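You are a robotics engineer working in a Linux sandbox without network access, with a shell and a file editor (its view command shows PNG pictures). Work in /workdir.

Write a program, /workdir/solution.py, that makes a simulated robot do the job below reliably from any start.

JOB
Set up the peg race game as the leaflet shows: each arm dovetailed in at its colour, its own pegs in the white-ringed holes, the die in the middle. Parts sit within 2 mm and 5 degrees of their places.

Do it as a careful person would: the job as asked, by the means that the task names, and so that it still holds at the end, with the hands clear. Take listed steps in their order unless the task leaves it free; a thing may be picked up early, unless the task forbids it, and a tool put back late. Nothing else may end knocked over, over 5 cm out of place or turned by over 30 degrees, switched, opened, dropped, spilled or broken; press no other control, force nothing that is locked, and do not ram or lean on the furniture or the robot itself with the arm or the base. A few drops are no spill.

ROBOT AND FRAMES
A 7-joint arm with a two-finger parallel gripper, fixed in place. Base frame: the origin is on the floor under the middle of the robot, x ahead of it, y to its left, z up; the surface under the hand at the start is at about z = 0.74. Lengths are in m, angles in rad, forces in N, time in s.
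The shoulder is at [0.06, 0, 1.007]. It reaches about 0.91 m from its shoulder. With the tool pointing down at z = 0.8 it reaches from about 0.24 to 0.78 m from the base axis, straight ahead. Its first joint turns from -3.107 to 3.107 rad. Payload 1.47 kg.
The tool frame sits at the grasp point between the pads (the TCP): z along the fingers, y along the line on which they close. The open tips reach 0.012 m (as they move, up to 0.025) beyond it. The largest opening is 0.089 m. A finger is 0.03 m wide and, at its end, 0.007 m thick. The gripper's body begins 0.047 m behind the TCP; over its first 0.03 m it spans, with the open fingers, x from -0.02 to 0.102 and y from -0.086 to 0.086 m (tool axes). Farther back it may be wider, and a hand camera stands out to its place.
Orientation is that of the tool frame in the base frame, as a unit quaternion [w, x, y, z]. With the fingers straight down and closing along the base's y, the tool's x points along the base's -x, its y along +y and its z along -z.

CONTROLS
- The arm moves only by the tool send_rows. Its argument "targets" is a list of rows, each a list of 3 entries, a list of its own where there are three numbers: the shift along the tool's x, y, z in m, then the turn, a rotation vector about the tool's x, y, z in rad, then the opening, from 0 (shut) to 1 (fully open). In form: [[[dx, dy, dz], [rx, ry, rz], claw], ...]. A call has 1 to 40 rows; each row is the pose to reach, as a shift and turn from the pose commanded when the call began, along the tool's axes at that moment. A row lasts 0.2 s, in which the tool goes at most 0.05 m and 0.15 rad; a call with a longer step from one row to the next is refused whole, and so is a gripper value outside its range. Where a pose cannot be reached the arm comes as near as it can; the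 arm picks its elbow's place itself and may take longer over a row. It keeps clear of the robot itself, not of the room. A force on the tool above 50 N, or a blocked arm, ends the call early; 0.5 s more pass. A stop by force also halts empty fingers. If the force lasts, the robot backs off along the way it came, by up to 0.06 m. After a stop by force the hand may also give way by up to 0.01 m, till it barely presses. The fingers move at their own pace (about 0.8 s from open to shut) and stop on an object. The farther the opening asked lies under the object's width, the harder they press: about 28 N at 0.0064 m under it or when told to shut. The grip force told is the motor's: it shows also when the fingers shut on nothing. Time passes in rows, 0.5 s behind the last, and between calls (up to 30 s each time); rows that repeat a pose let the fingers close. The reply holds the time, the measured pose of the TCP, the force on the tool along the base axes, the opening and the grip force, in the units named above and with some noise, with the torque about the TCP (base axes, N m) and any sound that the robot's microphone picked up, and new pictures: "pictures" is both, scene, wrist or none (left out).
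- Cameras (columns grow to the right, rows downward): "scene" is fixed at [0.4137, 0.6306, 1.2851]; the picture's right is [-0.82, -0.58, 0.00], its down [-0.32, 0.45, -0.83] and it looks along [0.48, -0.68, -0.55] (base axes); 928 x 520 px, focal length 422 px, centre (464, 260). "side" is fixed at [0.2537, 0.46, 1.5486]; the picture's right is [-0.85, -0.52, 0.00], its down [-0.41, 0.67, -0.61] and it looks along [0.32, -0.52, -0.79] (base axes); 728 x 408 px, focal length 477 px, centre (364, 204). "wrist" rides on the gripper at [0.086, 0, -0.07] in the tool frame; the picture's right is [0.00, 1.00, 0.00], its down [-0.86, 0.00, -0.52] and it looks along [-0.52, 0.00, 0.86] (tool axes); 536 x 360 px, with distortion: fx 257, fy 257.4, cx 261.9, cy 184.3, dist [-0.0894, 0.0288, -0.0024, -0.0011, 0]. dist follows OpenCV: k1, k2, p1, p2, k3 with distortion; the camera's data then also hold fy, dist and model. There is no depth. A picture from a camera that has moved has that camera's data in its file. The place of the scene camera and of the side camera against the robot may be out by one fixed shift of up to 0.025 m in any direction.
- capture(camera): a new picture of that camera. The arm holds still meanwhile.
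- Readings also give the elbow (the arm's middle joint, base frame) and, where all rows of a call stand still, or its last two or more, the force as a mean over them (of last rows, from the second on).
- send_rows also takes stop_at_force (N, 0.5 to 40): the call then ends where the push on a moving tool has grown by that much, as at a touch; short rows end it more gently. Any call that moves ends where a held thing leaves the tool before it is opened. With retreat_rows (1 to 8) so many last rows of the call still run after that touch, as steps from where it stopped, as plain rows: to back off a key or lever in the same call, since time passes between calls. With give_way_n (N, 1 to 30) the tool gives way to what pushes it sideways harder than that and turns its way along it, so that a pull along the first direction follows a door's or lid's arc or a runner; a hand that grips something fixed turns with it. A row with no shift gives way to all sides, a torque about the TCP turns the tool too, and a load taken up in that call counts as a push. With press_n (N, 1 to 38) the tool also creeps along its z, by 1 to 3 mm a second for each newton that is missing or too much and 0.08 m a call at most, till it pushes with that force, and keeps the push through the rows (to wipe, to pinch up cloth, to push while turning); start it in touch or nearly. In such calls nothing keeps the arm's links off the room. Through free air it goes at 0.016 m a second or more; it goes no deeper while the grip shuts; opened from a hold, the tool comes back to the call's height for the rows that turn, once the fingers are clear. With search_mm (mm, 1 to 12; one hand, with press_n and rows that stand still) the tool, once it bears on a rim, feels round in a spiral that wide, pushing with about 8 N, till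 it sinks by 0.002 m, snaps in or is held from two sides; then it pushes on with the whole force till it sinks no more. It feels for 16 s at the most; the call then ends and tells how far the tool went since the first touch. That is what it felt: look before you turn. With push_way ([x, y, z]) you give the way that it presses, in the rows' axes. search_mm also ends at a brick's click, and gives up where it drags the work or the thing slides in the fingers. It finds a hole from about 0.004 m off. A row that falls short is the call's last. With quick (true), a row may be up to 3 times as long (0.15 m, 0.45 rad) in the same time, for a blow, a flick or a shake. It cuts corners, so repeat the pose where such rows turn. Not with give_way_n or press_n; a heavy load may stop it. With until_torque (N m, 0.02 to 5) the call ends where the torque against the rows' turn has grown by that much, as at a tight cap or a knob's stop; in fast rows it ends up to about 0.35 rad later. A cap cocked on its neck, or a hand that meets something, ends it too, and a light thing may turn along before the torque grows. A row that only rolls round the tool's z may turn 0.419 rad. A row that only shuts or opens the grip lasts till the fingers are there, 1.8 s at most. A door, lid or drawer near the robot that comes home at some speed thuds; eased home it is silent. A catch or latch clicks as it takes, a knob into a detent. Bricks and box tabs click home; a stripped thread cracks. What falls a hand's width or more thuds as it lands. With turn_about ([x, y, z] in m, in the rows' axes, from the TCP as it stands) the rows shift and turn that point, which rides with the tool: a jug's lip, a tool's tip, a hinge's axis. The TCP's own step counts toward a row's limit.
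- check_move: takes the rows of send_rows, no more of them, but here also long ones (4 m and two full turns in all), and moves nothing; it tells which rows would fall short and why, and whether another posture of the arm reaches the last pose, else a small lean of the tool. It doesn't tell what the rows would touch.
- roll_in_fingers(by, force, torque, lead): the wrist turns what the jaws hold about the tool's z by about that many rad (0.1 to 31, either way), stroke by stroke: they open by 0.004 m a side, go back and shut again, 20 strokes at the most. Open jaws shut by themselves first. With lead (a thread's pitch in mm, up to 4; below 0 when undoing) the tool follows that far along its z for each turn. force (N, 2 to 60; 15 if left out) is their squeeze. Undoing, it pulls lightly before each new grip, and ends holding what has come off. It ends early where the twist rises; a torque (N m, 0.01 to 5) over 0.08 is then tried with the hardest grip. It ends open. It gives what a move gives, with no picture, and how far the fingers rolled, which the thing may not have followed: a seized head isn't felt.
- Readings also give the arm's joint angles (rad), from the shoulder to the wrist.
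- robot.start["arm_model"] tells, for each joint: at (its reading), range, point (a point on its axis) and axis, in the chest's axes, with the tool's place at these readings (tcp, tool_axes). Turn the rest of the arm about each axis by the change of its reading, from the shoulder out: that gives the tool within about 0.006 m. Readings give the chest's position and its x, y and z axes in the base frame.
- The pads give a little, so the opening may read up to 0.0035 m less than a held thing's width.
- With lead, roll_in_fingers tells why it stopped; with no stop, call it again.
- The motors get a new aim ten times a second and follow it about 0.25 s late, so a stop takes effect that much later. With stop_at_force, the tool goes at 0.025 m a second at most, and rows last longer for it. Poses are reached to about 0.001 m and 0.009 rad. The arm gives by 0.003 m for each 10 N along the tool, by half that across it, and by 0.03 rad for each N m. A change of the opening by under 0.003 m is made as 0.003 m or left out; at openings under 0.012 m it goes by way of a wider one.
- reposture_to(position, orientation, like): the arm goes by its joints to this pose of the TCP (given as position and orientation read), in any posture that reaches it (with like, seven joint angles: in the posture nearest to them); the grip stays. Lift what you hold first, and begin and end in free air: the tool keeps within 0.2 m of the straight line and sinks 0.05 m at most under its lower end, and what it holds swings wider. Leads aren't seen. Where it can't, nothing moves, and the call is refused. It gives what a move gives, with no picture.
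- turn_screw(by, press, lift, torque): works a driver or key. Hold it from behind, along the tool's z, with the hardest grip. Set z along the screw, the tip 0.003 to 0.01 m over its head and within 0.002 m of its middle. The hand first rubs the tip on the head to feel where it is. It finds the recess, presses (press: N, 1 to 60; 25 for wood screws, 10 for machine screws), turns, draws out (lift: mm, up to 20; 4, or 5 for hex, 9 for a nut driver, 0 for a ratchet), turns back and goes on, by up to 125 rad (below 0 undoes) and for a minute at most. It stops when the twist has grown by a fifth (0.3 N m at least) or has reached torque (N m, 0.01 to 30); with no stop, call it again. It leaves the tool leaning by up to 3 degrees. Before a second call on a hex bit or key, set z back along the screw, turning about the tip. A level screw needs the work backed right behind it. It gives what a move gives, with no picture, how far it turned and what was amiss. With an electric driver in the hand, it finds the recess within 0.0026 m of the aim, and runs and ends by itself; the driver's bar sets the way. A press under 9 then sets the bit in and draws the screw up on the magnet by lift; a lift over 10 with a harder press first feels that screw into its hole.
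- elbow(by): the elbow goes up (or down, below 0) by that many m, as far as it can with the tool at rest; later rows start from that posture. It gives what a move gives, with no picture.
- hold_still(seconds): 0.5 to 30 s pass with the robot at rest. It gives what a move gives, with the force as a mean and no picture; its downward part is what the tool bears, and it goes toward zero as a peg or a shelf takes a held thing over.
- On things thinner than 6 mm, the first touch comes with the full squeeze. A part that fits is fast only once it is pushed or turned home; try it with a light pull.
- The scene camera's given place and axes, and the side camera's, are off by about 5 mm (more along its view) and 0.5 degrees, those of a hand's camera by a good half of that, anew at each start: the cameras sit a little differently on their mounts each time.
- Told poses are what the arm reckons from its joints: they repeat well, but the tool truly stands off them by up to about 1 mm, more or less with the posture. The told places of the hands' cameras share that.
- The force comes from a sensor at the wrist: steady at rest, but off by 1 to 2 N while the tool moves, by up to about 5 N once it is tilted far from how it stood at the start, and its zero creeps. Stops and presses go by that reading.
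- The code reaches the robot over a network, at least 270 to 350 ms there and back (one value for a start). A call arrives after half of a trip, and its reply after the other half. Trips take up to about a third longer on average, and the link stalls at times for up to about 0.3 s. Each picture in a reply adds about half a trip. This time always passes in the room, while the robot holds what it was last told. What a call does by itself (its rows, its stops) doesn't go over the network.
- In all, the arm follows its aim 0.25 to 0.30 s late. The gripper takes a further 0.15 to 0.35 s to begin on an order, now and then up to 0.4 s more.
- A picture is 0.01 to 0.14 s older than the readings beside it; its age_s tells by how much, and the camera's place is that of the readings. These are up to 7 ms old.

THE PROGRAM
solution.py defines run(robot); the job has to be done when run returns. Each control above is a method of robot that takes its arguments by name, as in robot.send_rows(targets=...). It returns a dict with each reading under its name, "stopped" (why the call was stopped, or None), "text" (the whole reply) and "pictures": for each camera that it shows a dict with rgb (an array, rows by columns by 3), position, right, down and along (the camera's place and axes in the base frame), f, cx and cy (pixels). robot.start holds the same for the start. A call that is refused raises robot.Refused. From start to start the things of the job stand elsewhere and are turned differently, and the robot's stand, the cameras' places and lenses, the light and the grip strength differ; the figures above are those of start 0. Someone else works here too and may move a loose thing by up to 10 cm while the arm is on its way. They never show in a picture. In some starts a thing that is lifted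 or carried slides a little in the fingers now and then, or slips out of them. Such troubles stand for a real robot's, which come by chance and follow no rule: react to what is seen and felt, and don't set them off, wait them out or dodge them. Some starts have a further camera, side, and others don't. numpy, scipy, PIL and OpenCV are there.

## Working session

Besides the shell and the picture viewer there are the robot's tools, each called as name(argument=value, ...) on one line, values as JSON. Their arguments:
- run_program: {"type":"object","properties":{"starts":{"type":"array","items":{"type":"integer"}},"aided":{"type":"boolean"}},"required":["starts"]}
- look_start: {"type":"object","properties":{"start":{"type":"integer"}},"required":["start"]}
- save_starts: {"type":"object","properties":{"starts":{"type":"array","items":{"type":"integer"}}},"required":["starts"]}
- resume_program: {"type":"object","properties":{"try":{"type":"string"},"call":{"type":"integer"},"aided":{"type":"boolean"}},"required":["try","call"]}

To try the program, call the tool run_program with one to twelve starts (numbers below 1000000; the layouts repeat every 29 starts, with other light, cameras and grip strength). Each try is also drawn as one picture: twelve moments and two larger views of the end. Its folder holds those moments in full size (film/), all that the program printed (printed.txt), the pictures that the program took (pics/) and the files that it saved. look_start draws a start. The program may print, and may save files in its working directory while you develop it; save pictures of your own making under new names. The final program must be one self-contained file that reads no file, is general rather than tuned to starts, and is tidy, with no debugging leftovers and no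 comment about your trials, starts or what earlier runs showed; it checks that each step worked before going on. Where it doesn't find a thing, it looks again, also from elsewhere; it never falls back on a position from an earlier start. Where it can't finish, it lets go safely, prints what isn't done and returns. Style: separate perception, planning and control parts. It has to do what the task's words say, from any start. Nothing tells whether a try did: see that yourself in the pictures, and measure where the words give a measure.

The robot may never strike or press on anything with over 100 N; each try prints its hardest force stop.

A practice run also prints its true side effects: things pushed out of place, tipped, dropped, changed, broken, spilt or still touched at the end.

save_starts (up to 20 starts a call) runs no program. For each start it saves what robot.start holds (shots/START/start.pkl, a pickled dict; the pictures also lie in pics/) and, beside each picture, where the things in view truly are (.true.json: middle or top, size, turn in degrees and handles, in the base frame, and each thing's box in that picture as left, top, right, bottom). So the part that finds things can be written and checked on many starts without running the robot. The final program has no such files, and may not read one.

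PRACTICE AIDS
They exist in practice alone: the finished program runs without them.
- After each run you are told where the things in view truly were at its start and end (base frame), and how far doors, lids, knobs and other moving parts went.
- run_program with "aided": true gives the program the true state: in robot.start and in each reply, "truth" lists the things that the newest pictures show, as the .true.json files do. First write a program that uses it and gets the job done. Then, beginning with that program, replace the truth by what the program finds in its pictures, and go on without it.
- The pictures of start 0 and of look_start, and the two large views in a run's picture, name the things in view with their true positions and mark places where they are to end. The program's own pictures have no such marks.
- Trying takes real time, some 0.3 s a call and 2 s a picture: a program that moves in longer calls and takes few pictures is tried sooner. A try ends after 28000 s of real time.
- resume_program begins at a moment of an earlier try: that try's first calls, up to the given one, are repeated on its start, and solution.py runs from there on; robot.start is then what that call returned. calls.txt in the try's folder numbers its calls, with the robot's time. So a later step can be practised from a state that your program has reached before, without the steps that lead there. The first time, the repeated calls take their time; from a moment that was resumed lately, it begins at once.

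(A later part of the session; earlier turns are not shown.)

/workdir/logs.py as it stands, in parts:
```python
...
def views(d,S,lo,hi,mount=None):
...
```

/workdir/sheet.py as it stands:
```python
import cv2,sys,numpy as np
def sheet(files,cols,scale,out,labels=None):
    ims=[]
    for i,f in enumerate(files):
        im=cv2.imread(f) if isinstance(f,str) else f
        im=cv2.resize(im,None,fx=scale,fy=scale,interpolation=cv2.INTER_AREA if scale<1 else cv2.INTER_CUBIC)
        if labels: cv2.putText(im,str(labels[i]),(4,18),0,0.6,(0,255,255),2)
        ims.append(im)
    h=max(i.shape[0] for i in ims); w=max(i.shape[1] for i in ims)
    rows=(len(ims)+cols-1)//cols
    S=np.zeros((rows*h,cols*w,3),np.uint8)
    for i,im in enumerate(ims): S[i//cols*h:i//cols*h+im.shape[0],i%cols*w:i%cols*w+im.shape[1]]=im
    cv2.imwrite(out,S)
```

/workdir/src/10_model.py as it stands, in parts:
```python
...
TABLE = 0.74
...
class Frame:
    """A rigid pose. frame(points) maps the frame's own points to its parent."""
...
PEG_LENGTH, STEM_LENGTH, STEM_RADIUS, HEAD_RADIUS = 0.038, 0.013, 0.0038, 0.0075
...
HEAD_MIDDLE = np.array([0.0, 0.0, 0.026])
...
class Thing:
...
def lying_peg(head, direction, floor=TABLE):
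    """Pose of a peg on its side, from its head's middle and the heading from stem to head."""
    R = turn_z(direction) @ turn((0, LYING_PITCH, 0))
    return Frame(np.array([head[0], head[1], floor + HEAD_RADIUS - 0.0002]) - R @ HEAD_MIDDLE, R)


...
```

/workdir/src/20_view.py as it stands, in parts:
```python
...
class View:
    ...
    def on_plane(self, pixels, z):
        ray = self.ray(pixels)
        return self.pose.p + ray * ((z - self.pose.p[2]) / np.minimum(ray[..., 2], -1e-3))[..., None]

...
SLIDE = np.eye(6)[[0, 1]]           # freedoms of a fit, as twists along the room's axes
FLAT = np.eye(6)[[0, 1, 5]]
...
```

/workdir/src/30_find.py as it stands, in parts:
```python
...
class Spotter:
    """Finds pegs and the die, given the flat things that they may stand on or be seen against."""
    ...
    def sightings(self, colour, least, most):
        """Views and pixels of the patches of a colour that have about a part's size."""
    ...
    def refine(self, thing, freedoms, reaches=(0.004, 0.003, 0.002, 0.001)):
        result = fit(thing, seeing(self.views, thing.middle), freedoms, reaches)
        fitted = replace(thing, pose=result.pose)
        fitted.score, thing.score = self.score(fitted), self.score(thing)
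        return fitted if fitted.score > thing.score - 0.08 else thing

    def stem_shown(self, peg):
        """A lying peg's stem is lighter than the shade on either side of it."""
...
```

```bash
cd /workdir && cat src/30_find.py
```

```text
# =============================================================================
# Perception: finding the parts in a set of pictures
# =============================================================================

PAINTS = tuple(LABEL.values())
ANY = (OTHER, BARE, WOOD, BROWN, WHITE, DARK) + PAINTS


def other_than(*labels):
    return tuple(label for label in ANY if label not in labels)


def border(xs, ys, step, z=0.0):
    return outline([(xs[0], ys[0], z), (xs[1], ys[0], z), (xs[1], ys[1], z), (xs[0], ys[1], z)], step)


def pattern(kind, colour=None):
    """Groups of model points, each with the labels that they should show and its weight."""
    if kind == "arm":
        paint = LABEL[colour]
        body = np.vstack([grid((0.004, 0.024, 0.044, 0.064), (-0.022, -0.008, 0.008, 0.022)),
                          grid((0.084,), (-0.003, 0.003))])
        rings = np.vstack([circle(0.0066, 6, HOLES[k]) for k in RINGED])
        return [(body, (paint,), 3), (grid((-0.005, -0.011), (-0.008, 0, 0.008)), (WOOD, OTHER, BARE), 1),
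                (rings, (WHITE, OTHER), 1),
                (border((-0.006, ARM_LENGTH + 0.007), (-0.033, 0.033), 0.016), other_than(paint), 2)]
    if kind == "hub":
        mark = np.array([[0.016, 0, 0], [0.024, 0.007, 0], [0.024, -0.007, 0], [0.022, 0, 0]])
        lobe = np.array([[0.024, 0.024, 0], [0.040, 0.040, 0], [0.040, 0.022, 0], [0.022, 0.040, 0]])
        return ([(mark @ socket(c).R.T, (LABEL[c],), 1) for c in COLOURS]
                + [(np.vstack([lobe @ socket(c).R.T for c in COLOURS]), (BROWN, DARK, OTHER), 2)])
    if kind == "block":
        x, y = BLOCK_HALF
        return [(border((0.003 - x, x - 0.003), (0.003 - y, y - 0.003), 0.012), (WOOD, LABEL["yellow"]), 2),
                (grid(np.linspace(-0.036, 0.036, 3), (-0.008, 0.008)), (WOOD, LABEL["yellow"]), 1),
                (BLOCK_HOLES, other_than(WOOD, BARE), 1.5),
                (border((-x - 0.004, x + 0.004), (-y - 0.004, y + 0.004), 0.012), other_than(WOOD), 1.5)]
    across = np.linspace(-LEAFLET_HALF + 0.008, LEAFLET_HALF - 0.008, 11)
    slope = np.array([LEAFLET_LEAN / LEAFLET_HEIGHT, 0, 1])
    face = np.vstack([grid((0,), across) + h * slope for h in (0.006, 0.03, 0.08)])
    edges = np.vstack([grid((0,), across[[0, -1]]) + h * slope for h in (0.006, 0.02, 0.04, 0.07, 0.1)])
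    beside = grid((0.0, 0.02), [s * (LEAFLET_HALF + d) for s in (-1, 1) for d in (0.008, 0.03)])
    return [(face, (WHITE,) + PAINTS, 2), (edges, (WHITE, OTHER), 1),
            (grid((-0.005, -0.025), across), (BARE, WOOD), 2), (beside, (BARE, WOOD), 1)]


def likeness(groups, places, yaws, views):
    """How well the pictures show the pattern at each of the places and yaws, from 0 to 1."""
    c, s = np.cos(yaws)[:, None], np.sin(yaws)[:, None]
    total = 0
    for points, labels, weight in groups:
        x, y, z = points.T
        placed = places[:, None] + np.stack([c * x - s * y, s * x + c * y, 0 * c + z], -1)
        found = np.concatenate([view.labels_at(placed) for view in views], 1)
        total += weight * np.isin(found, labels).sum(1) / np.maximum((found != HIDDEN).sum(1), 0.7 * len(points))
    return total / sum(weight for _, _, weight in groups)


def search(kind, colour, guesses, step, turn_step, views):
    """The likeliest of the guesses (rows of x, y, z, yaw), bettered on ever finer grids."""
    groups = pattern(kind, colour)
    for _ in range(4):
        scores = likeness(groups, guesses[:, :3], guesses[:, 3], views)
        best = guesses[scores.argmax()]
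        step, turn_step = step / 2, turn_step / 2
        around = grid(*[(0, -1, 1, -2, 2)] * 3) * (step, step, turn_step)
        guesses = best + np.insert(around, 2, 0, 1)
    return Thing(kind, Frame.flat(*best), colour, float(scores.max()))


def seeing(views, point):
    """The views that have a point near and in sight."""
    return [view for view in views if np.linalg.norm(view.pose.p - point) < 0.62
            and view.sees(point + grid((-0.02, 0, 0.02), (-0.02, 0, 0.02))) > 0.3]


def patches(views, labels, least, most, z):
    """Middles of the patches with these labels whose area, laid at a height, is within bounds."""
    spots = []
    for view in views:
        mask = cv2.morphologyEx(np.isin(view.labels, labels).astype(np.uint8), cv2.MORPH_CLOSE, disc(1))
        for area, pixel, _ in blobs(mask, 20):
            spot = view.on_plane(pixel, z)
            if least < area / view.scale(spot) ** 2 < most and view.sees(spot) and np.hypot(*spot[:2]) < 1.0:
                spots.append(spot)
    return spots


def distinct(items, place, apart):
    """Drops each item that lies near an earlier one."""
    kept = []
    for item in items:
        if all(np.linalg.norm((place(item) - place(other))[:2]) > apart for other in kept):
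            kept.append(item)
    return kept


def find_flat(kind, colour, spots, views):
    """Hubs, arms or blocks about the spots, the likeliest first."""
    found = []
    for spot in distinct(spots, lambda p: p, 0.012):
        near = seeing(views, spot)
        if near:
            guesses = np.insert(grid(span(-0.016, 0.016, 0.008), span(-0.016, 0.016, 0.008),
                                     np.arange(28) * np.pi / 14), 2, 0, 1) + (*spot, 0)
            if kind == "arm":
                guesses[:, :2] -= ARM_LENGTH / 2 * np.c_[np.cos(guesses[:, 3]), np.sin(guesses[:, 3])]
            found.append(search(kind, colour, guesses, 0.008, np.pi / 14, near))
    found = sorted((thing for thing in found if thing.score > 0.68), key=lambda thing: -thing.score)
    return distinct(found, lambda thing: thing.middle, 0.04)


def find_fitting(kind, colour, spots, views):
    """The likeliest hub or arm whose edges bear it out."""
    for thing in find_flat(kind, colour, spots, views):
        fits = [fit(thing, [view], FLAT, (0.0035, 0.0035, 0.002, 0.0015)) for view in seeing(views, thing.middle)]
        best = max(fits, key=lambda result: result.count * result.share ** 2, default=None)
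        if best and best.count >= 50 and best.share > 0.75:
            return replace(thing, pose=level(replace(thing, pose=best.pose), best.matches[0].view, views))
    return None


def level(thing, view, views):
    """Pose of a hub or arm in all the views: flat on the table unless it clearly rests on something."""
    near = seeing(views, thing.middle)
    flat = fit(thing, near, FLAT)
    if flat.share < 0.7 and len(near) > 1 and view.camera.calibrated:
        ray = view.pose.p - thing.middle
        lifted = [replace(thing, pose=thing.pose.moved(np.r_[ray * rise / ray[2], 0, 0, 0]))
                  for rise in (0.003, 0.007, 0.011, 0.015, 0.019)]
        free = max((fit(guess, near, FREE, (0.0035, 0.0035, 0.002, 0.001)) for guess in lifted),
                   key=lambda result: result.count)
        if free.count > 1.4 * flat.count and free.pose(HULLS[thing.kind])[:, 2].max() > TOP + 0.005:
            return free.pose
    return flat.pose if flat.share > 0.5 else thing.pose


def find_hub(views):
    marks = [patches(views, (paint,), 1e-4, 8e-4, TOP) for paint in PAINTS]
    spots = [(a + b) / 2 for first, second in ((0, 2), (1, 3)) for a in marks[first] for b in marks[second]
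             if 0.03 < np.linalg.norm(a - b) < 0.055]
    return find_fitting("hub", None, spots, views)


def find_arm(colour, views, hub):
    """With its rings covered by pegs an arm looks much the same either way round; at its socket the way is known."""
    arm = find_fitting("arm", colour, patches(views, (LABEL[colour],), 0.002, 0.009, TOP), views)
    if arm and hub:
        joined = replace(arm, pose=hub.pose @ socket(colour))
        if np.linalg.norm(joined.middle - arm.middle) < 0.004:
            arm.pose = fit(joined, seeing(views, joined.middle), FLAT).pose
    return arm


def find_blocks(views):
    return find_flat("block", None, patches(views, (WOOD,), 0.003, 0.013, TOP), views)


def find_leaflet(views):
    """First the line of its foot, then where it ends along that line, then its very edges."""
    far = [view for view in views if np.hypot(*view.pose.p[:2]) > 0.53]
    if not far:
        return None
    bearings = [heading(view.pose.p) for view in views]
    polar = grid(span(0.64, 0.92, 0.028), span(min(bearings), max(bearings), 0.05), span(-0.48, 0.48, 0.12))
    radius, bearing, skew = polar.T
    guesses = np.c_[radius * np.cos(bearing), radius * np.sin(bearing), 0 * radius + TABLE, bearing + skew]
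    pose = search("leaflet", None, guesses, 0.034, 0.12, far).pose
    along = pose(grid((0,), span(-0.2, 0.2, 0.005)))
    leaflet = search("leaflet", None, np.insert(along, 3, pose.yaw, 1), 0.005, 0.02, far)
    if leaflet.score < 0.7:
        return None
    edges = fit(leaflet, seeing(far, leaflet.middle), FLAT, (0.01, 0.007, 0.005, 0.003))
    return replace(leaflet, pose=edges.pose) if edges.count >= 40 else leaflet


def overlap(view, thing, points, labels, ignored):
    """Intersection over union of a small body's outline with the pixels of its labels about it."""
    pixels = view.project(thing.pose(points))
    pad = 0.006 * view.scale(thing.middle)
    low = np.maximum(np.floor(pixels.min(0) - pad), 0).astype(int)
    high = np.minimum(np.ceil(pixels.max(0) + pad) + 1, (view.width, view.height)).astype(int)
    if (high - low).min() < 3:
        return 0, 0
    window = np.s_[low[1]:high[1], low[0]:high[0]]
    body = np.zeros((high - low)[::-1], np.uint8)
    cv2.fillConvexPoly(body, cv2.convexHull(np.round((pixels - low) * 16).astype(np.int32)), 1, shift=4)
    usable = cv2.dilate(body, disc(int(pad))).astype(bool) & ~ignored[window]
    body, shown = body.astype(bool) & usable, np.isin(view.labels[window], labels) & usable
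    return int((body & shown).sum()), int((body | shown).sum())


class Spotter:
    """Finds pegs and the die, given the flat things that they may stand on or be seen against."""

    def __init__(self, views, flats, known=()):
        self.views, self.flats, self.known = views, flats, known
        self.masks = {}

    def ignored(self, view, colour):
        """Pixels that would show this colour (None: white) with no small part there."""
        if (view, colour) not in self.masks:
            hulls = [thing.hull for thing in self.known]
            for flat in self.flats:
                if flat.kind == "arm" and colour is None:
                    hulls += [flat.pose(circle(RING_RADIUS, 8, HOLES[k])) for k in RINGED]
                elif flat.kind == "arm" and flat.colour == colour:
                    hulls.append(flat.pose(HULLS["arm"][:8]))
                elif flat.kind == "hub" and colour:
                    mark = np.array([[r, s * MARK_FLARE * r, 0] for r in (MARK_NEAR, MARK_FAR) for s in (-1, 1)])
                    hulls.append(flat.pose(mark @ socket(colour).R.T))
            self.masks[view, colour] = view.hidden | view.cover(hulls, 2)
        return self.masks[view, colour]

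    def floor(self, point):
        """The flat thing under a point, if any."""
        for flat in self.flats:
            q, hull = flat.pose.local(point)[:2], HULLS[flat.kind][:, :2]
            if (q > hull.min(0)).all() and (q < hull.max(0)).all():
                return flat
        return None

    def score(self, thing):
        """Mean overlap in the views that show enough of the part; a lone view counts for less."""
        points = HEAD_POINTS[::2] if thing.kind == "peg" else HULLS["die"]
        labels = (LABEL[thing.colour],) if thing.kind == "peg" else (WHITE,)
        shares = []
        for view in self.views:
            if np.linalg.norm(view.pose.p - thing.middle) < 0.62 and view.sees(thing.hull) > 0.6:
                both, either = overlap(view, thing, points, labels, self.ignored(view, thing.colour))
                if either > 0.6e-4 * view.scale(thing.middle) ** 2:
                    shares.append(both / either)
        return sum(shares) / (len(shares) + 0.2 * (len(self.views) > 1) + 1e-9)

    def sightings(self, colour, least, most):
        """Views and pixels of the patches of a colour that have about a part's size."""
        for view in self.views:
            mask = (view.labels == LABEL.get(colour, WHITE)) & ~self.ignored(view, colour)
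            for area, pixel, _ in blobs(cv2.morphologyEx(mask.astype(np.uint8), cv2.MORPH_CLOSE, disc(1)), 15):
                spot = view.on_plane(pixel, TABLE + 0.02)
                if least < area / view.scale(spot) ** 2 < most and 0.17 < np.hypot(*spot[:2]) < 1.0:
                    yield view, pixel

    def refine(self, thing, freedoms, reaches=(0.004, 0.003, 0.002, 0.001)):
        result = fit(thing, seeing(self.views, thing.middle), freedoms, reaches)
        fitted = replace(thing, pose=result.pose)
        fitted.score, thing.score = self.score(fitted), self.score(thing)
        return fitted if fitted.score > thing.score - 0.08 else thing

    def stem_shown(self, peg):
        """A lying peg's stem is lighter than the shade on either side of it."""
        points = peg.pose(grid((0,), (-0.006, 0, 0.006), (0.003, 0.005, 0.007, 0.009))).reshape(3, -1, 3)
        ridges = []
        for view in self.views:
            if view.sees(points) == 1:
                left, middle, right = view.read(view.light, view.project(points), 0).mean(1)
                ridges.append(middle - (left + right + max(left, right)) / 3)
        return np.mean(ridges) if ridges else 0.0

    def peg_at(self, view, pixel, colour):
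        """The likeliest way for a peg to stand or lie that puts its head on a pixel."""
        head = view.on_plane(pixel, TABLE + HEAD_MIDDLE[2])
        if self.floor(head):
            head = view.on_plane(pixel, TOP - STEM_LENGTH + HEAD_MIDDLE[2])
        standing = self.refine(Thing("peg", Frame(head - HEAD_MIDDLE), colour), SLIDE)
        heads = {floor: view.on_plane(pixel, floor + HEAD_RADIUS) for floor in (TABLE, TOP)}
        lying = [(Thing("peg", lying_peg(head, k * np.pi / 4, floor), colour), floor)
                 for floor, head in heads.items() if bool(self.floor(head)) == (floor == TOP) for k in range(4)]
        best, floor = max(lying, key=lambda pair: self.score(pair[0]), default=(None, None))
        if best is None or self.score(best) < standing.score - 0.3:
            return standing
        direction = heading(best.pose.R[:, 2])
        ways = [self.refine(Thing("peg", lying_peg(best.middle, direction + k * np.pi, floor), colour), FLAT)
                for k in (0, 1)]
        best = max(ways, key=lambda peg: peg.score + self.stem_shown(peg))
        return best if best.score > standing.score + (0.15 if floor == TOP else 0.04) else standing

    def pegs(self, colour):
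        found = []
        for view, pixel in self.sightings(colour, 0.7e-4, 9e-4):
            if not any(peg.score > 0.7 and np.linalg.norm(view.project(peg.middle) - pixel)
                       < 0.006 * view.scale(peg.middle) for peg in found):
                found.append(self.peg_at(view, pixel, colour))
        found = sorted((peg for peg in found if peg.score > 0.5), key=lambda peg: -peg.score)
        return distinct(found, lambda peg: peg.middle, 0.013)

    def die(self):
        found = []
        for view, pixel in self.sightings(None, 1.5e-4, 12e-4):
            floor = TOP if self.floor(view.on_plane(pixel, TOP + DIE_HALF)) else TABLE
            x, y, _ = view.on_plane(pixel, floor + DIE_HALF)
            guesses = [Thing("die", Frame.flat(x, y, floor + 2 * DIE_HALF, k * np.pi / 8)) for k in range(4)]
            best = max(guesses, key=self.score)
            if self.score(best) > 0.3:
                found.append(self.refine(best, FLAT))
        best = max(found, key=lambda die: die.score, default=None)
        return best if best and best.score > 0.5 else None
```

```bash
cd /workdir && cat show.py t_lab.py logs.py dev.py calls.py; python3 show.py 3 019_start70:375,379,405,473,502,517
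```

```text
import sys,cv2,numpy as np
from logs import load
from sheet import sheet
ims=[];lab=[]
for a in sys.argv[2:]:
    d,ns=a.split(':'); R={n:r for n,k,kw,r in load(d)}
    for n in ns.split(','):
        ims.append(np.ascontiguousarray(np.asarray(R[int(n)]['pictures']['wrist']['rgb'])[...,::-1].astype(np.uint8))); lab.append(d[-7:]+':'+n)
sheet(ims,int(sys.argv[1]),1,'v/a.png',lab)
import sys
from dev import *
from logs import *
PAL=np.array([[128,0,128],[90,90,90],[120,190,230],[30,60,110],[255,255,255],[0,0,0],[60,0,60],[0,200,0],[255,80,0],[0,0,255],[0,255,255]],np.uint8)
ims=[];lab=[]
for a in sys.argv[2:]:
    d,ns=a.split(':'); ns=list(map(int,ns.split(',')))
    for v in views(d,S,min(ns),max(ns)):
        if v.n in ns:
            ims+= [np.ascontiguousarray(v.rgb[...,::-1].astype(np.uint8)),PAL[v.labels]]; lab+=[d[-7:]+':%d'%v.n,'']
sheet(ims,int(sys.argv[1]),1,'v/a.png',lab)
import pickle
def load(d):
    f=open(f'/workdir/runs/{d}/log.pkl','rb'); L=[]
    while True:
        try: L.append(pickle.load(f))
        except EOFError: break
    return L
def survey(d,S):
    L=load(d); cam=S.Camera(); vs=[]
    for n,k,kw,r in L[1:]:
        if r.get('pictures'):
            vs.append(S.View(r,cam))
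            if cam.table_tint is None and n>=4: cam.table_tint=vs[-1].tint
    vs=[S.View(r,cam) for n,k,kw,r in L[1:] if r.get('pictures')]
    T={}
    for n,k,kw,r in L:
        for t in r.get('truth',[]): T[(t['name'],tuple(t['centre']))]=t
    return vs,list(T.values())
def views(d,S,lo,hi,mount=None):
    L=load(d); cam=S.Camera()
    if mount is not None: cam.mount=S.np.array(mount)/1000
    P=[(n,r) for n,k,kw,r in L[1:] if r.get('pictures')]
    cam.table_tint=S.View(P[0][1],cam).tint
    vs=[]
    for n,r in P:
        if lo<=n<=hi: v=S.View(r,cam); v.n=n; v.truth=r.get('truth'); vs.append(v)
    return vs
import glob,pickle,sys
def source(upto='99'):
    return ''.join(open(f).read() for f in sorted(glob.glob('/workdir/src/*.py')) if f.split('/')[-1][:2]<=upto)
import types
S=types.ModuleType('S'); sys.modules['S']=S
exec(compile(source(),'solution','exec'),S.__dict__)
S.trace=lambda *a:None
globals().update({k:v for k,v in S.__dict__.items() if not k.startswith('__')})
from sheet import sheet
np.set_printoptions(suppress=True,linewidth=200,precision=4)
PAL=np.array([(255,0,255),(120,140,140),(60,160,230),(20,40,90),(255,255,255),(0,0,0),(70,70,70),(0,200,0),(255,0,0),(0,0,255),(0,255,255)],np.uint8)
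def bgr(v): return np.ascontiguousarray(v.rgb[...,::-1].astype(np.uint8))
def crop(v,P,half=45,k=5,pts=(),pts2=()):
    c=np.round(v.project(P)).astype(int); im=cv2.copyMakeBorder(bgr(v),half,half,half,half,0)
    c=np.clip(c,0,[v.width-1,v.height-1])
    im=cv2.resize(im[c[1]:c[1]+2*half,c[0]:c[0]+2*half],None,fx=k,fy=k,interpolation=cv2.INTER_CUBIC)
    for q,col in((pts,(0,255,255)),(pts2,(255,0,255))):
        for p in q: cv2.circle(im,tuple(np.round((p-c+half+0.5)*k-0.5).astype(int).tolist()),1,col,-1)
    return im
import sys,numpy as np
from logs import load
np.set_printoptions(suppress=True,precision=3,linewidth=200)
for a in sys.argv[1:]:
    d,ns=a.split(':'); lo,hi=map(int,ns.split('-'))
    for n,k,kw,r in load(d):
        if lo<=n<=hi:
            extra=' | '.join(l for l in r['text'].split('\n') if any(w in l for w in('reach','short','stopped','sound','heard','thud','click')))
            if k=='check_move': print(n,k,extra[:150]); continue
            print(n,k[:6],len(kw.get('targets',[])),round(r['t'],1),np.array(r['position']),np.round(r['joint angles'],2),r['opening'],np.array(r['contact_force']),'PIC' if r.get('pictures') else '',extra[:170])
```

View /workdir/v/a.png

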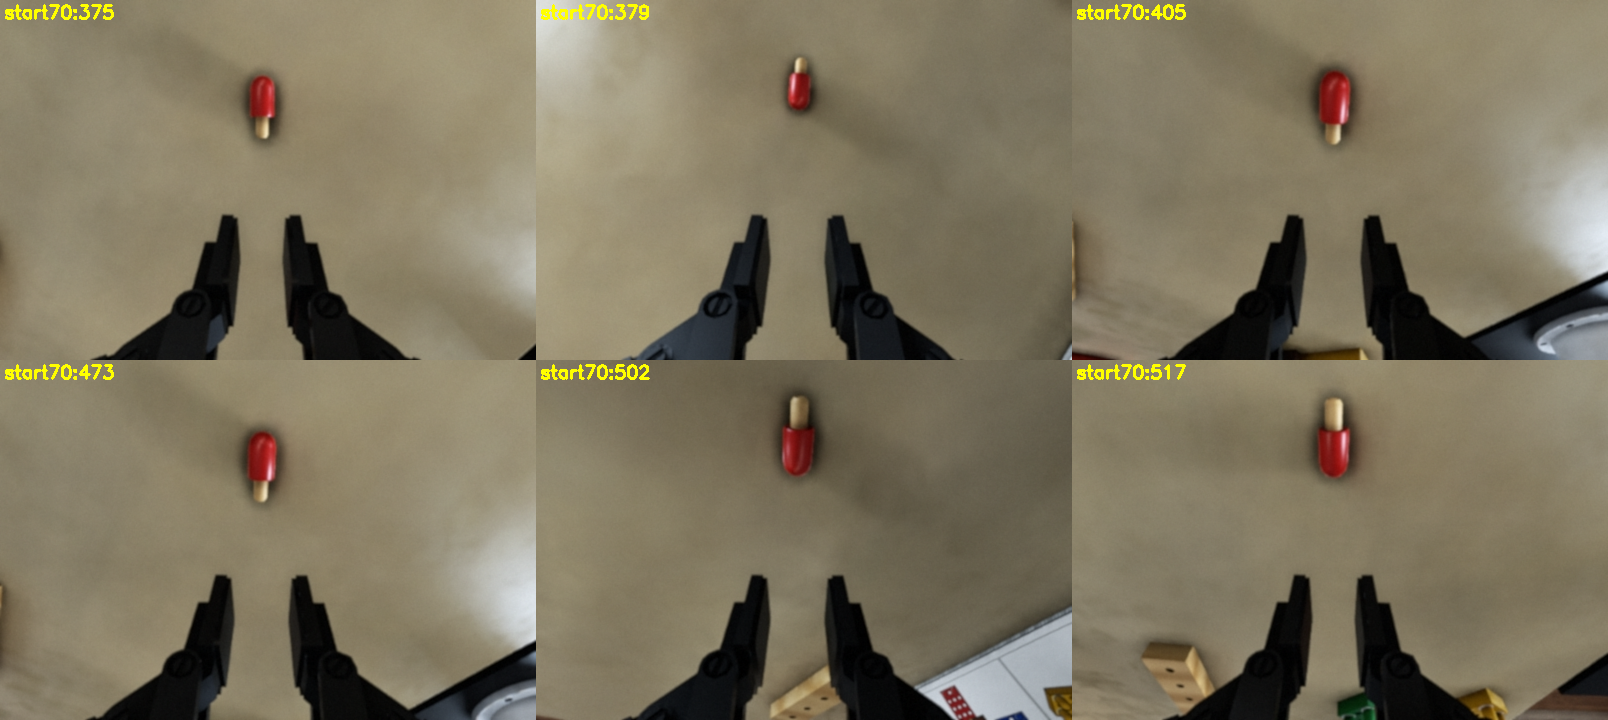

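```bash
cd /workdir && grep mount runs/019_start70/log.txt runs/019_start77/log.txt; cat src/20_view.py
```

```text
runs/019_start70/log.txt:34 mount [ 1.32 -1.76  1.19 -3.73 -8.44 -3.04] 20 True
runs/019_start77/log.txt:22 mount [ 2.68  1.43  2.46 -3.93  1.93  0.32] 14 True


# =============================================================================
# Perception: one picture
# =============================================================================

OTHER, BARE, WOOD, BROWN, WHITE, DARK, HIDDEN = range(7)
LABEL = {colour: HIDDEN + 1 + k for k, colour in enumerate(COLOURS)}
# Mixes of table-relative R, G, B that are high on a paint and near zero on greys and on the table.
PAINT = {"green": (-1, 1, 0), "blue": (-0.5, -0.5, 1), "red": (1, -1, 0), "yellow": (0, 1, -1)}
BRIGHTEST = {"green": (0, 1, 0), "blue": (0, 0, 1), "red": (1, 0, 0), "yellow": (0.5, 0.5, 0)}
DIMMEST = {"green": (1, 0, 0), "blue": (1, 0, 0), "red": (0, 1, 0), "yellow": (0, 0, 1)}


def disc(radius):
    return cv2.getStructuringElement(cv2.MORPH_ELLIPSE, (2 * radius + 1, 2 * radius + 1))


def blobs(mask, least):
    """Area, middle and pixel mask of each connected patch."""
    count, index, stats, middles = cv2.connectedComponentsWithStats(mask.astype(np.uint8), connectivity=4)
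    return [(stats[k, 4], middles[k], index == k) for k in range(1, count) if stats[k, 4] >= least]


class Camera:
    """What is learnt about the hand camera during a run."""

    def __init__(self):
        self.mount = np.zeros(6)    # true against told pose, in the camera's own axes
        self.calibrated = False
        self.table_tint = None


class View:
    """A picture of the hand camera with its geometry and a label for each pixel."""

    def __init__(self, reply, camera):
        picture = reply["pictures"]["wrist"]
        self.camera = camera
        self.rgb = np.asarray(picture["rgb"], np.float32)
        self.height, self.width = self.rgb.shape[:2]
        self.focal = np.array([picture["f"], picture.get("fy", picture["f"])])
        self.centre = np.array([picture["cx"], picture["cy"]])
        self.distortion = np.array(picture.get("dist", np.zeros(5)), float)
        self.opening = reply["opening"]
        axes = Rotation.from_matrix(np.c_[picture["right"], picture["down"], picture["along"]]).as_matrix()
        w, x, y, z = reply["orientation"]
        self.tool = Frame(reply["position"], Rotation.from_quat([x, y, z, w]).as_matrix())
        self.told = Frame(self.tool(CAMERA_AT), axes)
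        self.pose = self.mounted(camera.mount)
        boxes = [*finger_boxes(self.opening), *body_boxes(self.opening)[:2]]
        self.hidden = self.cover([self.tool(box_corners(box)) for box in boxes], 4)
        self.screen = None
        self._label()

    def mounted(self, mount):
        return self.told @ Frame(mount[:3], turn(mount[3:]))

    def project(self, points, pose=None):
        """Pixels of points of the room; those far outside the lens's field end up off the picture."""
        q = (pose or self.pose).local(points)
        depth = np.maximum(q[..., 2], 0.5 * np.hypot(q[..., 0], q[..., 1]) + 1e-9)
        x, y = q[..., 0] / depth, q[..., 1] / depth
        k1, k2, p1, p2, k3 = self.distortion
        r2 = x * x + y * y
        gain = 1 + r2 * (k1 + r2 * (k2 + r2 * k3))
        return np.stack([x * gain + 2 * p1 * x * y + p2 * (r2 + 2 * x * x),
                         y * gain + p1 * (r2 + 2 * y * y) + 2 * p2 * x * y], -1) * self.focal + self.centre

    def ray(self, pixels):
        pixels = np.asarray(pixels, float)
        matrix = np.array([[self.focal[0], 0, self.centre[0]], [0, self.focal[1], self.centre[1]], [0, 0, 1]])
        flat = cv2.undistortPointsIter(pixels.reshape(-1, 1, 2), matrix, self.distortion, None, None,
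                                       (cv2.TERM_CRITERIA_COUNT, 20, 0)).reshape(-1, 2)
        return unit(np.c_[flat, np.ones(len(flat))] @ self.pose.R.T).reshape(pixels.shape[:-1] + (3,))

    def on_plane(self, pixels, z):
        ray = self.ray(pixels)
        return self.pose.p + ray * ((z - self.pose.p[2]) / np.minimum(ray[..., 2], -1e-3))[..., None]

    def scale(self, point):
        """Pixels per metre at a point."""
        return self.focal[0] / max(self.pose.local(point)[2], 0.03)

    def cover(self, hulls, margin=0):
        """Mask of the pixels that convex bodies take up."""
        mask = np.zeros((self.height, self.width), np.uint8)
        for hull in hulls:
            edges = np.vstack([hull, (hull + np.roll(hull, 1, 0)) / 2])
            front = edges[self.pose.local(edges)[:, 2] > 0.005]
            if len(front) >= 3:
                cv2.fillConvexPoly(mask, cv2.convexHull(np.round(self.project(front)).astype(np.int32)), 1)
        return (cv2.dilate(mask, disc(margin)) if margin else mask).astype(bool)

    def read(self, image, pixels, outside):
        """Nearest-pixel lookup."""
        u, v = np.round(pixels[..., 0]).astype(int), np.round(pixels[..., 1]).astype(int)
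        inside = (u >= 1) & (v >= 1) & (u < self.width - 1) & (v < self.height - 1)
        return np.where(inside, image[np.clip(v, 0, self.height - 1), np.clip(u, 0, self.width - 1)], outside)

    def hide(self, hull):
        """Leaves out the pixels of something that is in the way."""
        self.hidden = self.hidden | self.cover([hull], 3)
        self.labels = np.where(self.hidden, HIDDEN, self.labels).astype(np.uint8)

    def screen_by(self, leaflet):
        """From now on, what lies behind the leaflet's face counts as hidden."""
        self.screen = leaflet and (self.cover([leaflet.hull], 2), leaflet.pose)

    def labels_at(self, points):
        pixels = self.project(points)
        labels = self.read(self.labels, pixels, HIDDEN)
        if self.screen:
            mask, pose = self.screen
            behind = pose.local(points) @ LEAFLET_FRONT < 0
            labels = np.where(behind & self.read(mask, pixels, False), HIDDEN, labels)
        return labels

    def sees(self, points):
        return float(np.mean(self.labels_at(points) != HIDDEN))

    def share(self, points, *labels):
        """Of the points in sight, the share that has one of the labels; and the share in sight."""
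        found = self.labels_at(points)
        seen = found != HIDDEN
        return float(np.isin(found, labels).sum() / max(seen.sum(), 1)), float(seen.mean())

    def _table_colour(self, tint, light):
        """The commonest tint among the brighter pixels, near the one seen before."""
        usable = ~self.hidden & (light > np.log(35))
        tint, light = tint[usable][::5], light[usable][::5]
        known = self.camera.table_tint
        guess, reach = (np.array([0.13, -0.29]), 0.2) if known is None else (known, 0.08)
        for width in (reach, 0.08, 0.05, 0.04, 0.04):
            near = np.linalg.norm(tint - guess, axis=1) < width
            if near.sum() < 100:
                return guess, np.median(light)
            guess = np.median(tint[near], 0)
        return guess, np.median(light[near])

    def _label(self):
        soft = np.log(cv2.GaussianBlur(self.rgb, (0, 0), 0.7) + 6)
        tint = soft[..., (0, 2)] - soft[..., 1:2]
        light = np.log(np.exp(soft).mean(-1))
        self.tint, level = self._table_colour(tint, light)
        u, v = (tint - self.tint).transpose(2, 0, 1)
        light = light - level
        table = np.exp([self.tint[0], 0, self.tint[1]])
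        self.relative = (self.rgb / (np.exp(level) * table / table.mean())).astype(np.float32)
        labels = np.full(light.shape, OTHER, np.uint8)
        labels[(u > 0.05) & (u < 0.4) & (v < -0.1) & (light > -0.9)] = WOOD
        labels[(u > 0.16) & (u < 0.6) & (v > -0.45) & (v < 0.12) & (light < -0.45)] = BROWN
        labels[(np.abs(u) < 0.09) & (np.abs(v) < 0.12) & (u - v < 0.15) & (light > -1.1)] = BARE
        labels[(v > 0.13) & (v < 0.5) & (u < 0.05) & (u > -0.3) & (light > -0.25)] = WHITE
        labels[light < -1.45] = DARK
        lit = light > -1.9
        labels[lit & (u < -0.35) & (v < 0.25)] = LABEL["green"]
        labels[lit & (v > 0.62) & (u < 0.1)] = LABEL["blue"]
        labels[lit & (u > 0.68) & (v > -0.45)] = LABEL["red"]
        labels[lit & (v < np.minimum(-0.52, -0.46 - 1.2 * u)) & (u > -0.15) & (u < 0.45) & (light > -1.0)] = LABEL["yellow"]
        labels[self.hidden] = HIDDEN
        self.labels, self.light = labels, light

    def edges(self, mix, pixels, normals, reach):
        """Finds the steepest fall of a colour mix along each normal: its offset and its step."""
        offsets = np.linspace(-reach - 1, reach + 1, int(8 * (reach + 1)) + 1)
        spots = (pixels[:, None] + normals[:, None] * offsets[:, None]).astype(np.float32)
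        along = (normals[:, None, ::-1] * (0.6, -0.6)).astype(np.float32)
        image = self.relative @ np.asarray(mix, np.float32)
        profile = sum(cv2.remap(image, spots + k * along, None, cv2.INTER_CUBIC,
                                borderMode=cv2.BORDER_REPLICATE) for k in (-1, 0, 1)) / 3
        fall = np.clip(profile[:, :-4] - profile[:, 4:], 0, None)
        offsets = offsets[2:-2]
        peak = (fall * (1 - 0.25 * (offsets / offsets[-1]) ** 2)).argmax(1)
        step = fall[np.arange(len(fall)), peak]
        weight = np.clip(fall - 0.55 * step[:, None], 0, None) * (np.abs(offsets - offsets[peak, None]) < 2.2)
        return (weight * offsets).sum(1) / np.maximum(weight.sum(1), 1e-9), step


# =============================================================================
# Perception: fitting a part's edges to pictures
# =============================================================================

@dataclass
class Matches:
    """Model points, the picture's normals there, and the pixels at which their edges were found."""
    view: View
    points: np.ndarray
    normals: np.ndarray
    pixels: np.ndarray

    def errors(self, pose, camera_pose=None):
        return ((self.view.project(pose(self.points), camera_pose) - self.pixels) * self.normals).sum(1)


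def match_edges(view, pose, points, outward, mix, reach, least, blind=None):
    """Searches along the normals of model edges. Returns normals, pixels and which are usable."""
    pixels = view.project(pose(points))
    along = view.project(pose(points + 1e-4 * np.cross(UP, outward))) - pixels
    normals = unit(along[:, ::-1] * (1, -1))
    normals *= np.sign(((view.project(pose(points + 1e-4 * outward)) - pixels) * normals).sum(1))[:, None]
    offset, step = view.edges(mix, pixels, normals, reach)
    usable = (step > least) & ~view.read(view.hidden if blind is None else blind, pixels, True)
    return normals, pixels + normals * offset[:, None], usable


def gather(view, parts):
    points, normals, pixels = (np.vstack(column) for column in zip(*parts))
    return Matches(view, points, normals, pixels)


def arm_matches(view, thing, reach, blind=None):
    """Rims of the holes and of the white rings. A rim counts only if most of it shows."""
    ring = circle(1.0, 16)
    reach = max(1.0, min(reach, 0.0035) * view.scale(thing.middle))
    parts = []
    for ringed in (False, True):
        centres = HOLES[[k for k in range(len(HOLES)) if (k in RINGED) == ringed]]
        points = (centres[:, None] + ring * (RING_RADIUS if ringed else HOLE_RADIUS)).reshape(-1, 3)
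        mix = DIMMEST[thing.colour] if ringed else -np.array(BRIGHTEST[thing.colour])
        normals, pixels, usable = match_edges(view, thing.pose, points, np.tile(ring, (len(centres), 1)),
                                              mix, reach, 0.06, blind)
        usable = usable.reshape(len(centres), -1)
        usable = (usable & np.roll(usable, len(ring) // 2, 1) & (usable.mean(1, keepdims=True) > 0.7)).ravel()
        parts.append((points[usable], normals[usable], pixels[usable]))
    return gather(view, parts)


def hub_matches(view, thing, reach, blind=None):
    """The flanks and the inner edge of each colour mark."""
    radii = np.linspace(MARK_NEAR + 0.002, MARK_FAR - 0.003, 12)
    points = np.vstack([np.c_[radii, sign * MARK_FLARE * radii, 0 * radii] for sign in (1, -1)]
                       + [grid((MARK_NEAR,), np.linspace(-0.005, 0.005, 8))])
    outward = unit(np.repeat([[-MARK_FLARE, 1, 0], [-MARK_FLARE, -1, 0], [-1, 0, 0]], (12, 12, 8), 0))
    reach = max(1.0, reach * view.scale(thing.middle))
    parts = []
    for colour in COLOURS:
        R = socket(colour).R
        normals, pixels, usable = match_edges(view, thing.pose, points @ R.T, outward @ R.T,
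                                              PAINT[colour], reach, 0.05, blind)
        parts.append(((points @ R.T)[usable], normals[usable], pixels[usable]))
    return gather(view, parts)


def silhouette(view, pose, points, spacing=1.5):
    """Model points along the outline of a convex body, their pixels and the outward normals."""
    pixels = view.project(pose(points))
    order = cv2.convexHull(pixels.astype(np.float32), returnPoints=False).ravel()
    order = np.append(order, order[0])
    length = np.r_[0, np.cumsum(np.linalg.norm(np.diff(pixels[order], axis=0), axis=1))]
    stops = np.linspace(0, length[-1], int(np.clip(length[-1] / spacing, 16, 120)), endpoint=False)
    rim = np.stack([np.interp(stops, length, points[order, k]) for k in range(3)], 1)
    pixels = view.project(pose(rim))
    normals = unit((np.roll(pixels, -1, 0) - np.roll(pixels, 1, 0))[:, ::-1] * (1, -1))
    return rim, pixels, normals * np.sign(((pixels - pixels.mean(0)) * normals).sum(1))[:, None]


def outline_matches(view, thing, points, mix, reach, least, blind):
    rim, pixels, normals = silhouette(view, thing.pose, points)
    offset, step = view.edges(mix, pixels, normals, max(1.0, reach * view.scale(thing.middle)))
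    usable = (step > least) & ~view.read(view.hidden if blind is None else blind, pixels, True)
    return Matches(view, rim[usable], normals[usable], (pixels + normals * offset[:, None])[usable])


def peg_matches(view, thing, reach, blind=None):
    return outline_matches(view, thing, HEAD_POINTS, PAINT[thing.colour], reach, 0.04, blind)


def die_matches(view, thing, reach, blind=None):
    return outline_matches(view, thing, HULLS["die"], (-0.7, 0, 1), reach, 0.03, blind)


def leaflet_matches(view, thing, reach, blind=None):
    return outline_matches(view, thing, LEAFLET_FACE, (-0.3, 0, 1), reach, 0.12, blind)


MATCHERS = {"arm": arm_matches, "hub": hub_matches, "peg": peg_matches, "die": die_matches, "leaflet": leaflet_matches}
SLIDE = np.eye(6)[[0, 1]]           # freedoms of a fit, as twists along the room's axes
FLAT = np.eye(6)[[0, 1, 5]]
FREE = np.eye(6)


@dataclass
class Fit:
    pose: Frame
    count: int                      # edge points that agree with the pose
    share: float                    # their share among all that were found
    matches: list


def fit(thing, views, freedoms, reaches=(0.003, 0.002, 0.001, 0.0007), blind=None, hold=None):
    """Moves a part's pose along the given twists until its edges lie on those in the pictures.

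    hold gives the expected size of the move along each twist, for freedoms that barely show.
    Blur makes a bright patch look larger, so all outlines may also swell alike by a few pixels' tenths.
    """
    pose, pivot = thing.pose, thing.pose.local(thing.middle)
    total = np.zeros(len(freedoms) + 1)
    stiffness = np.diag(1 / np.square([*(np.full(len(freedoms), 0.05) if hold is None else hold), 1.5]))

    def moved(base, amounts):
        return Frame(base(pivot), base.R).moved(amounts @ freedoms) @ Frame(-pivot)

    def misfit(candidate):
        return np.concatenate([m.errors(candidate) for m in found]) + total[-1]

    for reach in reaches:
        found = [MATCHERS[thing.kind](view, replace(thing, pose=pose), reach, blind) for view in views]
        found = [m for m in found if len(m.points) >= 6]
        if not found:
            return Fit(pose, 0, 0.0, [])
        for _ in range(4):
            errors = misfit(pose)
            slopes = [(misfit(moved(pose, 1e-5 * e)) - errors) / 1e-5 for e in np.eye(len(freedoms))]
            slopes = np.stack(slopes + [np.ones(len(errors))], 1)
            weights = 1 / (1 + (errors / max(0.4, 1.5 * np.median(np.abs(errors)))) ** 2)
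            step = -np.linalg.solve(slopes.T @ (slopes * weights[:, None]) + stiffness,
                                    slopes.T @ (errors * weights) + stiffness @ total)
            pose, total = moved(pose, step[:-1]), total + step
    agree = np.abs(misfit(pose)) < 0.9
    return Fit(pose, int(agree.sum()), float(agree.mean()), found)
```

```bash
cd /workdir && cat > t_ly.py <<'E'
from dev import *
from logs import *
import sys
def mount_of(d):
    l=[l for l in open(f'runs/{d}/log.txt') if ' mount ' in l][-1]
    return [float(x) for x in l.split('[')[1].split(']')[0].split()]
if __name__=='__main__':
  for a in sys.argv[1:]:
    d,col,ns=a.split(':'); ns=list(map(int,ns.split(',')))
    for v in views(d,S,min(ns),max(ns),mount_of(d)):
        if v.n not in ns: continue
        sp=Spotter([v],[])
        for view,pixel in sp.sightings(col,0.7e-4,9e-4):
            head = view.on_plane(pixel, TABLE + HEAD_MIDDLE[2])
            st=sp.refine(Thing("peg", Frame(head - HEAD_MIDDLE), col), SLIDE)
            head=view.on_plane(pixel,TABLE+HEAD_RADIUS)
            ly=[sp.refine(Thing("peg", lying_peg(head, k * np.pi / 4), col),FLAT) for k in range(8)]
            ly.sort(key=lambda p:-p.score-sp.stem_shown(p))
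            print(v.n,pixel.round(),'stand %.3f stem %.2f'%(st.score,sp.stem_shown(st)),' lying',['%.3f %.2f'%(p.score,sp.stem_shown(p)) for p in ly[:3]],ly[0].middle)
E
python3 t_ly.py 019_start70:red:375,379,405,473,502,517,543,554,566 019_start77:yellow:431,455,464,509,526,536,586
```

```text
375 [262.  97.] stand 0.655 stem -0.17  lying ['0.901 0.93', '0.846 -0.04', '0.804 -0.04'] [ 0.4956 -0.0696  0.7473]
379 [264.  92.] stand 0.704 stem 0.19  lying ['0.747 0.79', '0.779 -0.15', '0.741 -0.16'] [ 0.4952 -0.0701  0.7473]
405 [261.  96.] stand 0.725 stem 0.11  lying ['0.836 0.78', '0.846 -0.10', '0.812 -0.12'] [ 0.4952 -0.0697  0.7473]
405 [ 12. 357.] stand 0.000 stem -0.00  lying ['0.416 0.18', '0.544 0.00', '0.500 0.00'] [0.6069 0.4824 0.7473]
473 [261.  95.] stand 0.713 stem 0.19  lying ['0.842 0.84', '0.846 -0.06', '0.826 -0.08'] [ 0.4952 -0.0695  0.7473]
502 [262.  89.] stand 0.789 stem -0.22  lying ['0.842 1.02', '0.832 0.50', '0.804 -0.08'] [ 0.4953 -0.0693  0.7473]
517 [260.  92.] stand 0.735 stem -0.22  lying ['0.754 0.80', '0.710 -0.05', '0.707 -0.08'] [ 0.4957 -0.0704  0.7473]
543 [258.  95.] stand 0.673 stem -0.01  lying ['0.768 0.80', '0.799 -0.13', '0.760 -0.10'] [ 0.4804 -0.1402  0.7473]
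554 [262.  92.] stand 0.826 stem -0.05  lying ['0.826 0.98', '0.833 0.59', '0.787 -0.03'] [ 0.4806 -0.1399  0.7473]
566 [260.  95.] stand 0.659 stem -0.02  lying ['0.770 0.85', '0.802 -0.07', '0.749 -0.05'] [ 0.4806 -0.14    0.7473]
431 [257. 263.] stand 0.279 stem 0.07  lying ['0.452 0.69', '0.319 0.45', '0.437 0.32'] [ 0.4282 -0.314   0.7473]
455 [259.  92.] stand 0.819 stem 0.51  lying ['0.782 1.77', '0.756 -0.09', '0.593 0.02'] [ 0.4716 -0.7388  0.7473]
464 [257.  89.] stand 0.818 stem 0.55  lying ['0.761 1.52', '0.745 0.09', '0.655 -0.07'] [ 0.4716 -0.7384  0.7473]
509 [34. 67.] stand 0.443 stem -0.10  lying ['0.454 0.38', '0.445 0.22', '0.436 0.00'] [ 0.6398 -0.7105  0.7473]
509 [258.  92.] stand 0.701 stem 0.45  lying ['0.809 1.44', '0.776 -0.03', '0.682 -0.06'] [ 0.4715 -0.7386  0.7473]
526 [256.  88.] stand 0.788 stem -0.10  lying ['0.761 0.79', '0.738 -0.02', '0.685 -0.03'] [ 0.0901 -0.514   0.7473]
536 [258.  92.] stand 0.815 stem -0.44  lying ['0.795 1.12', '0.808 0.16', '0.787 -0.04'] [ 0.0906 -0.5143  0.7473]
586 [255.  87.] stand 0.815 stem -0.23  lying ['0.758 0.03', '0.743 -0.04', '0.716 -0.04'] [ 0.09   -0.5141  0.7473]
```

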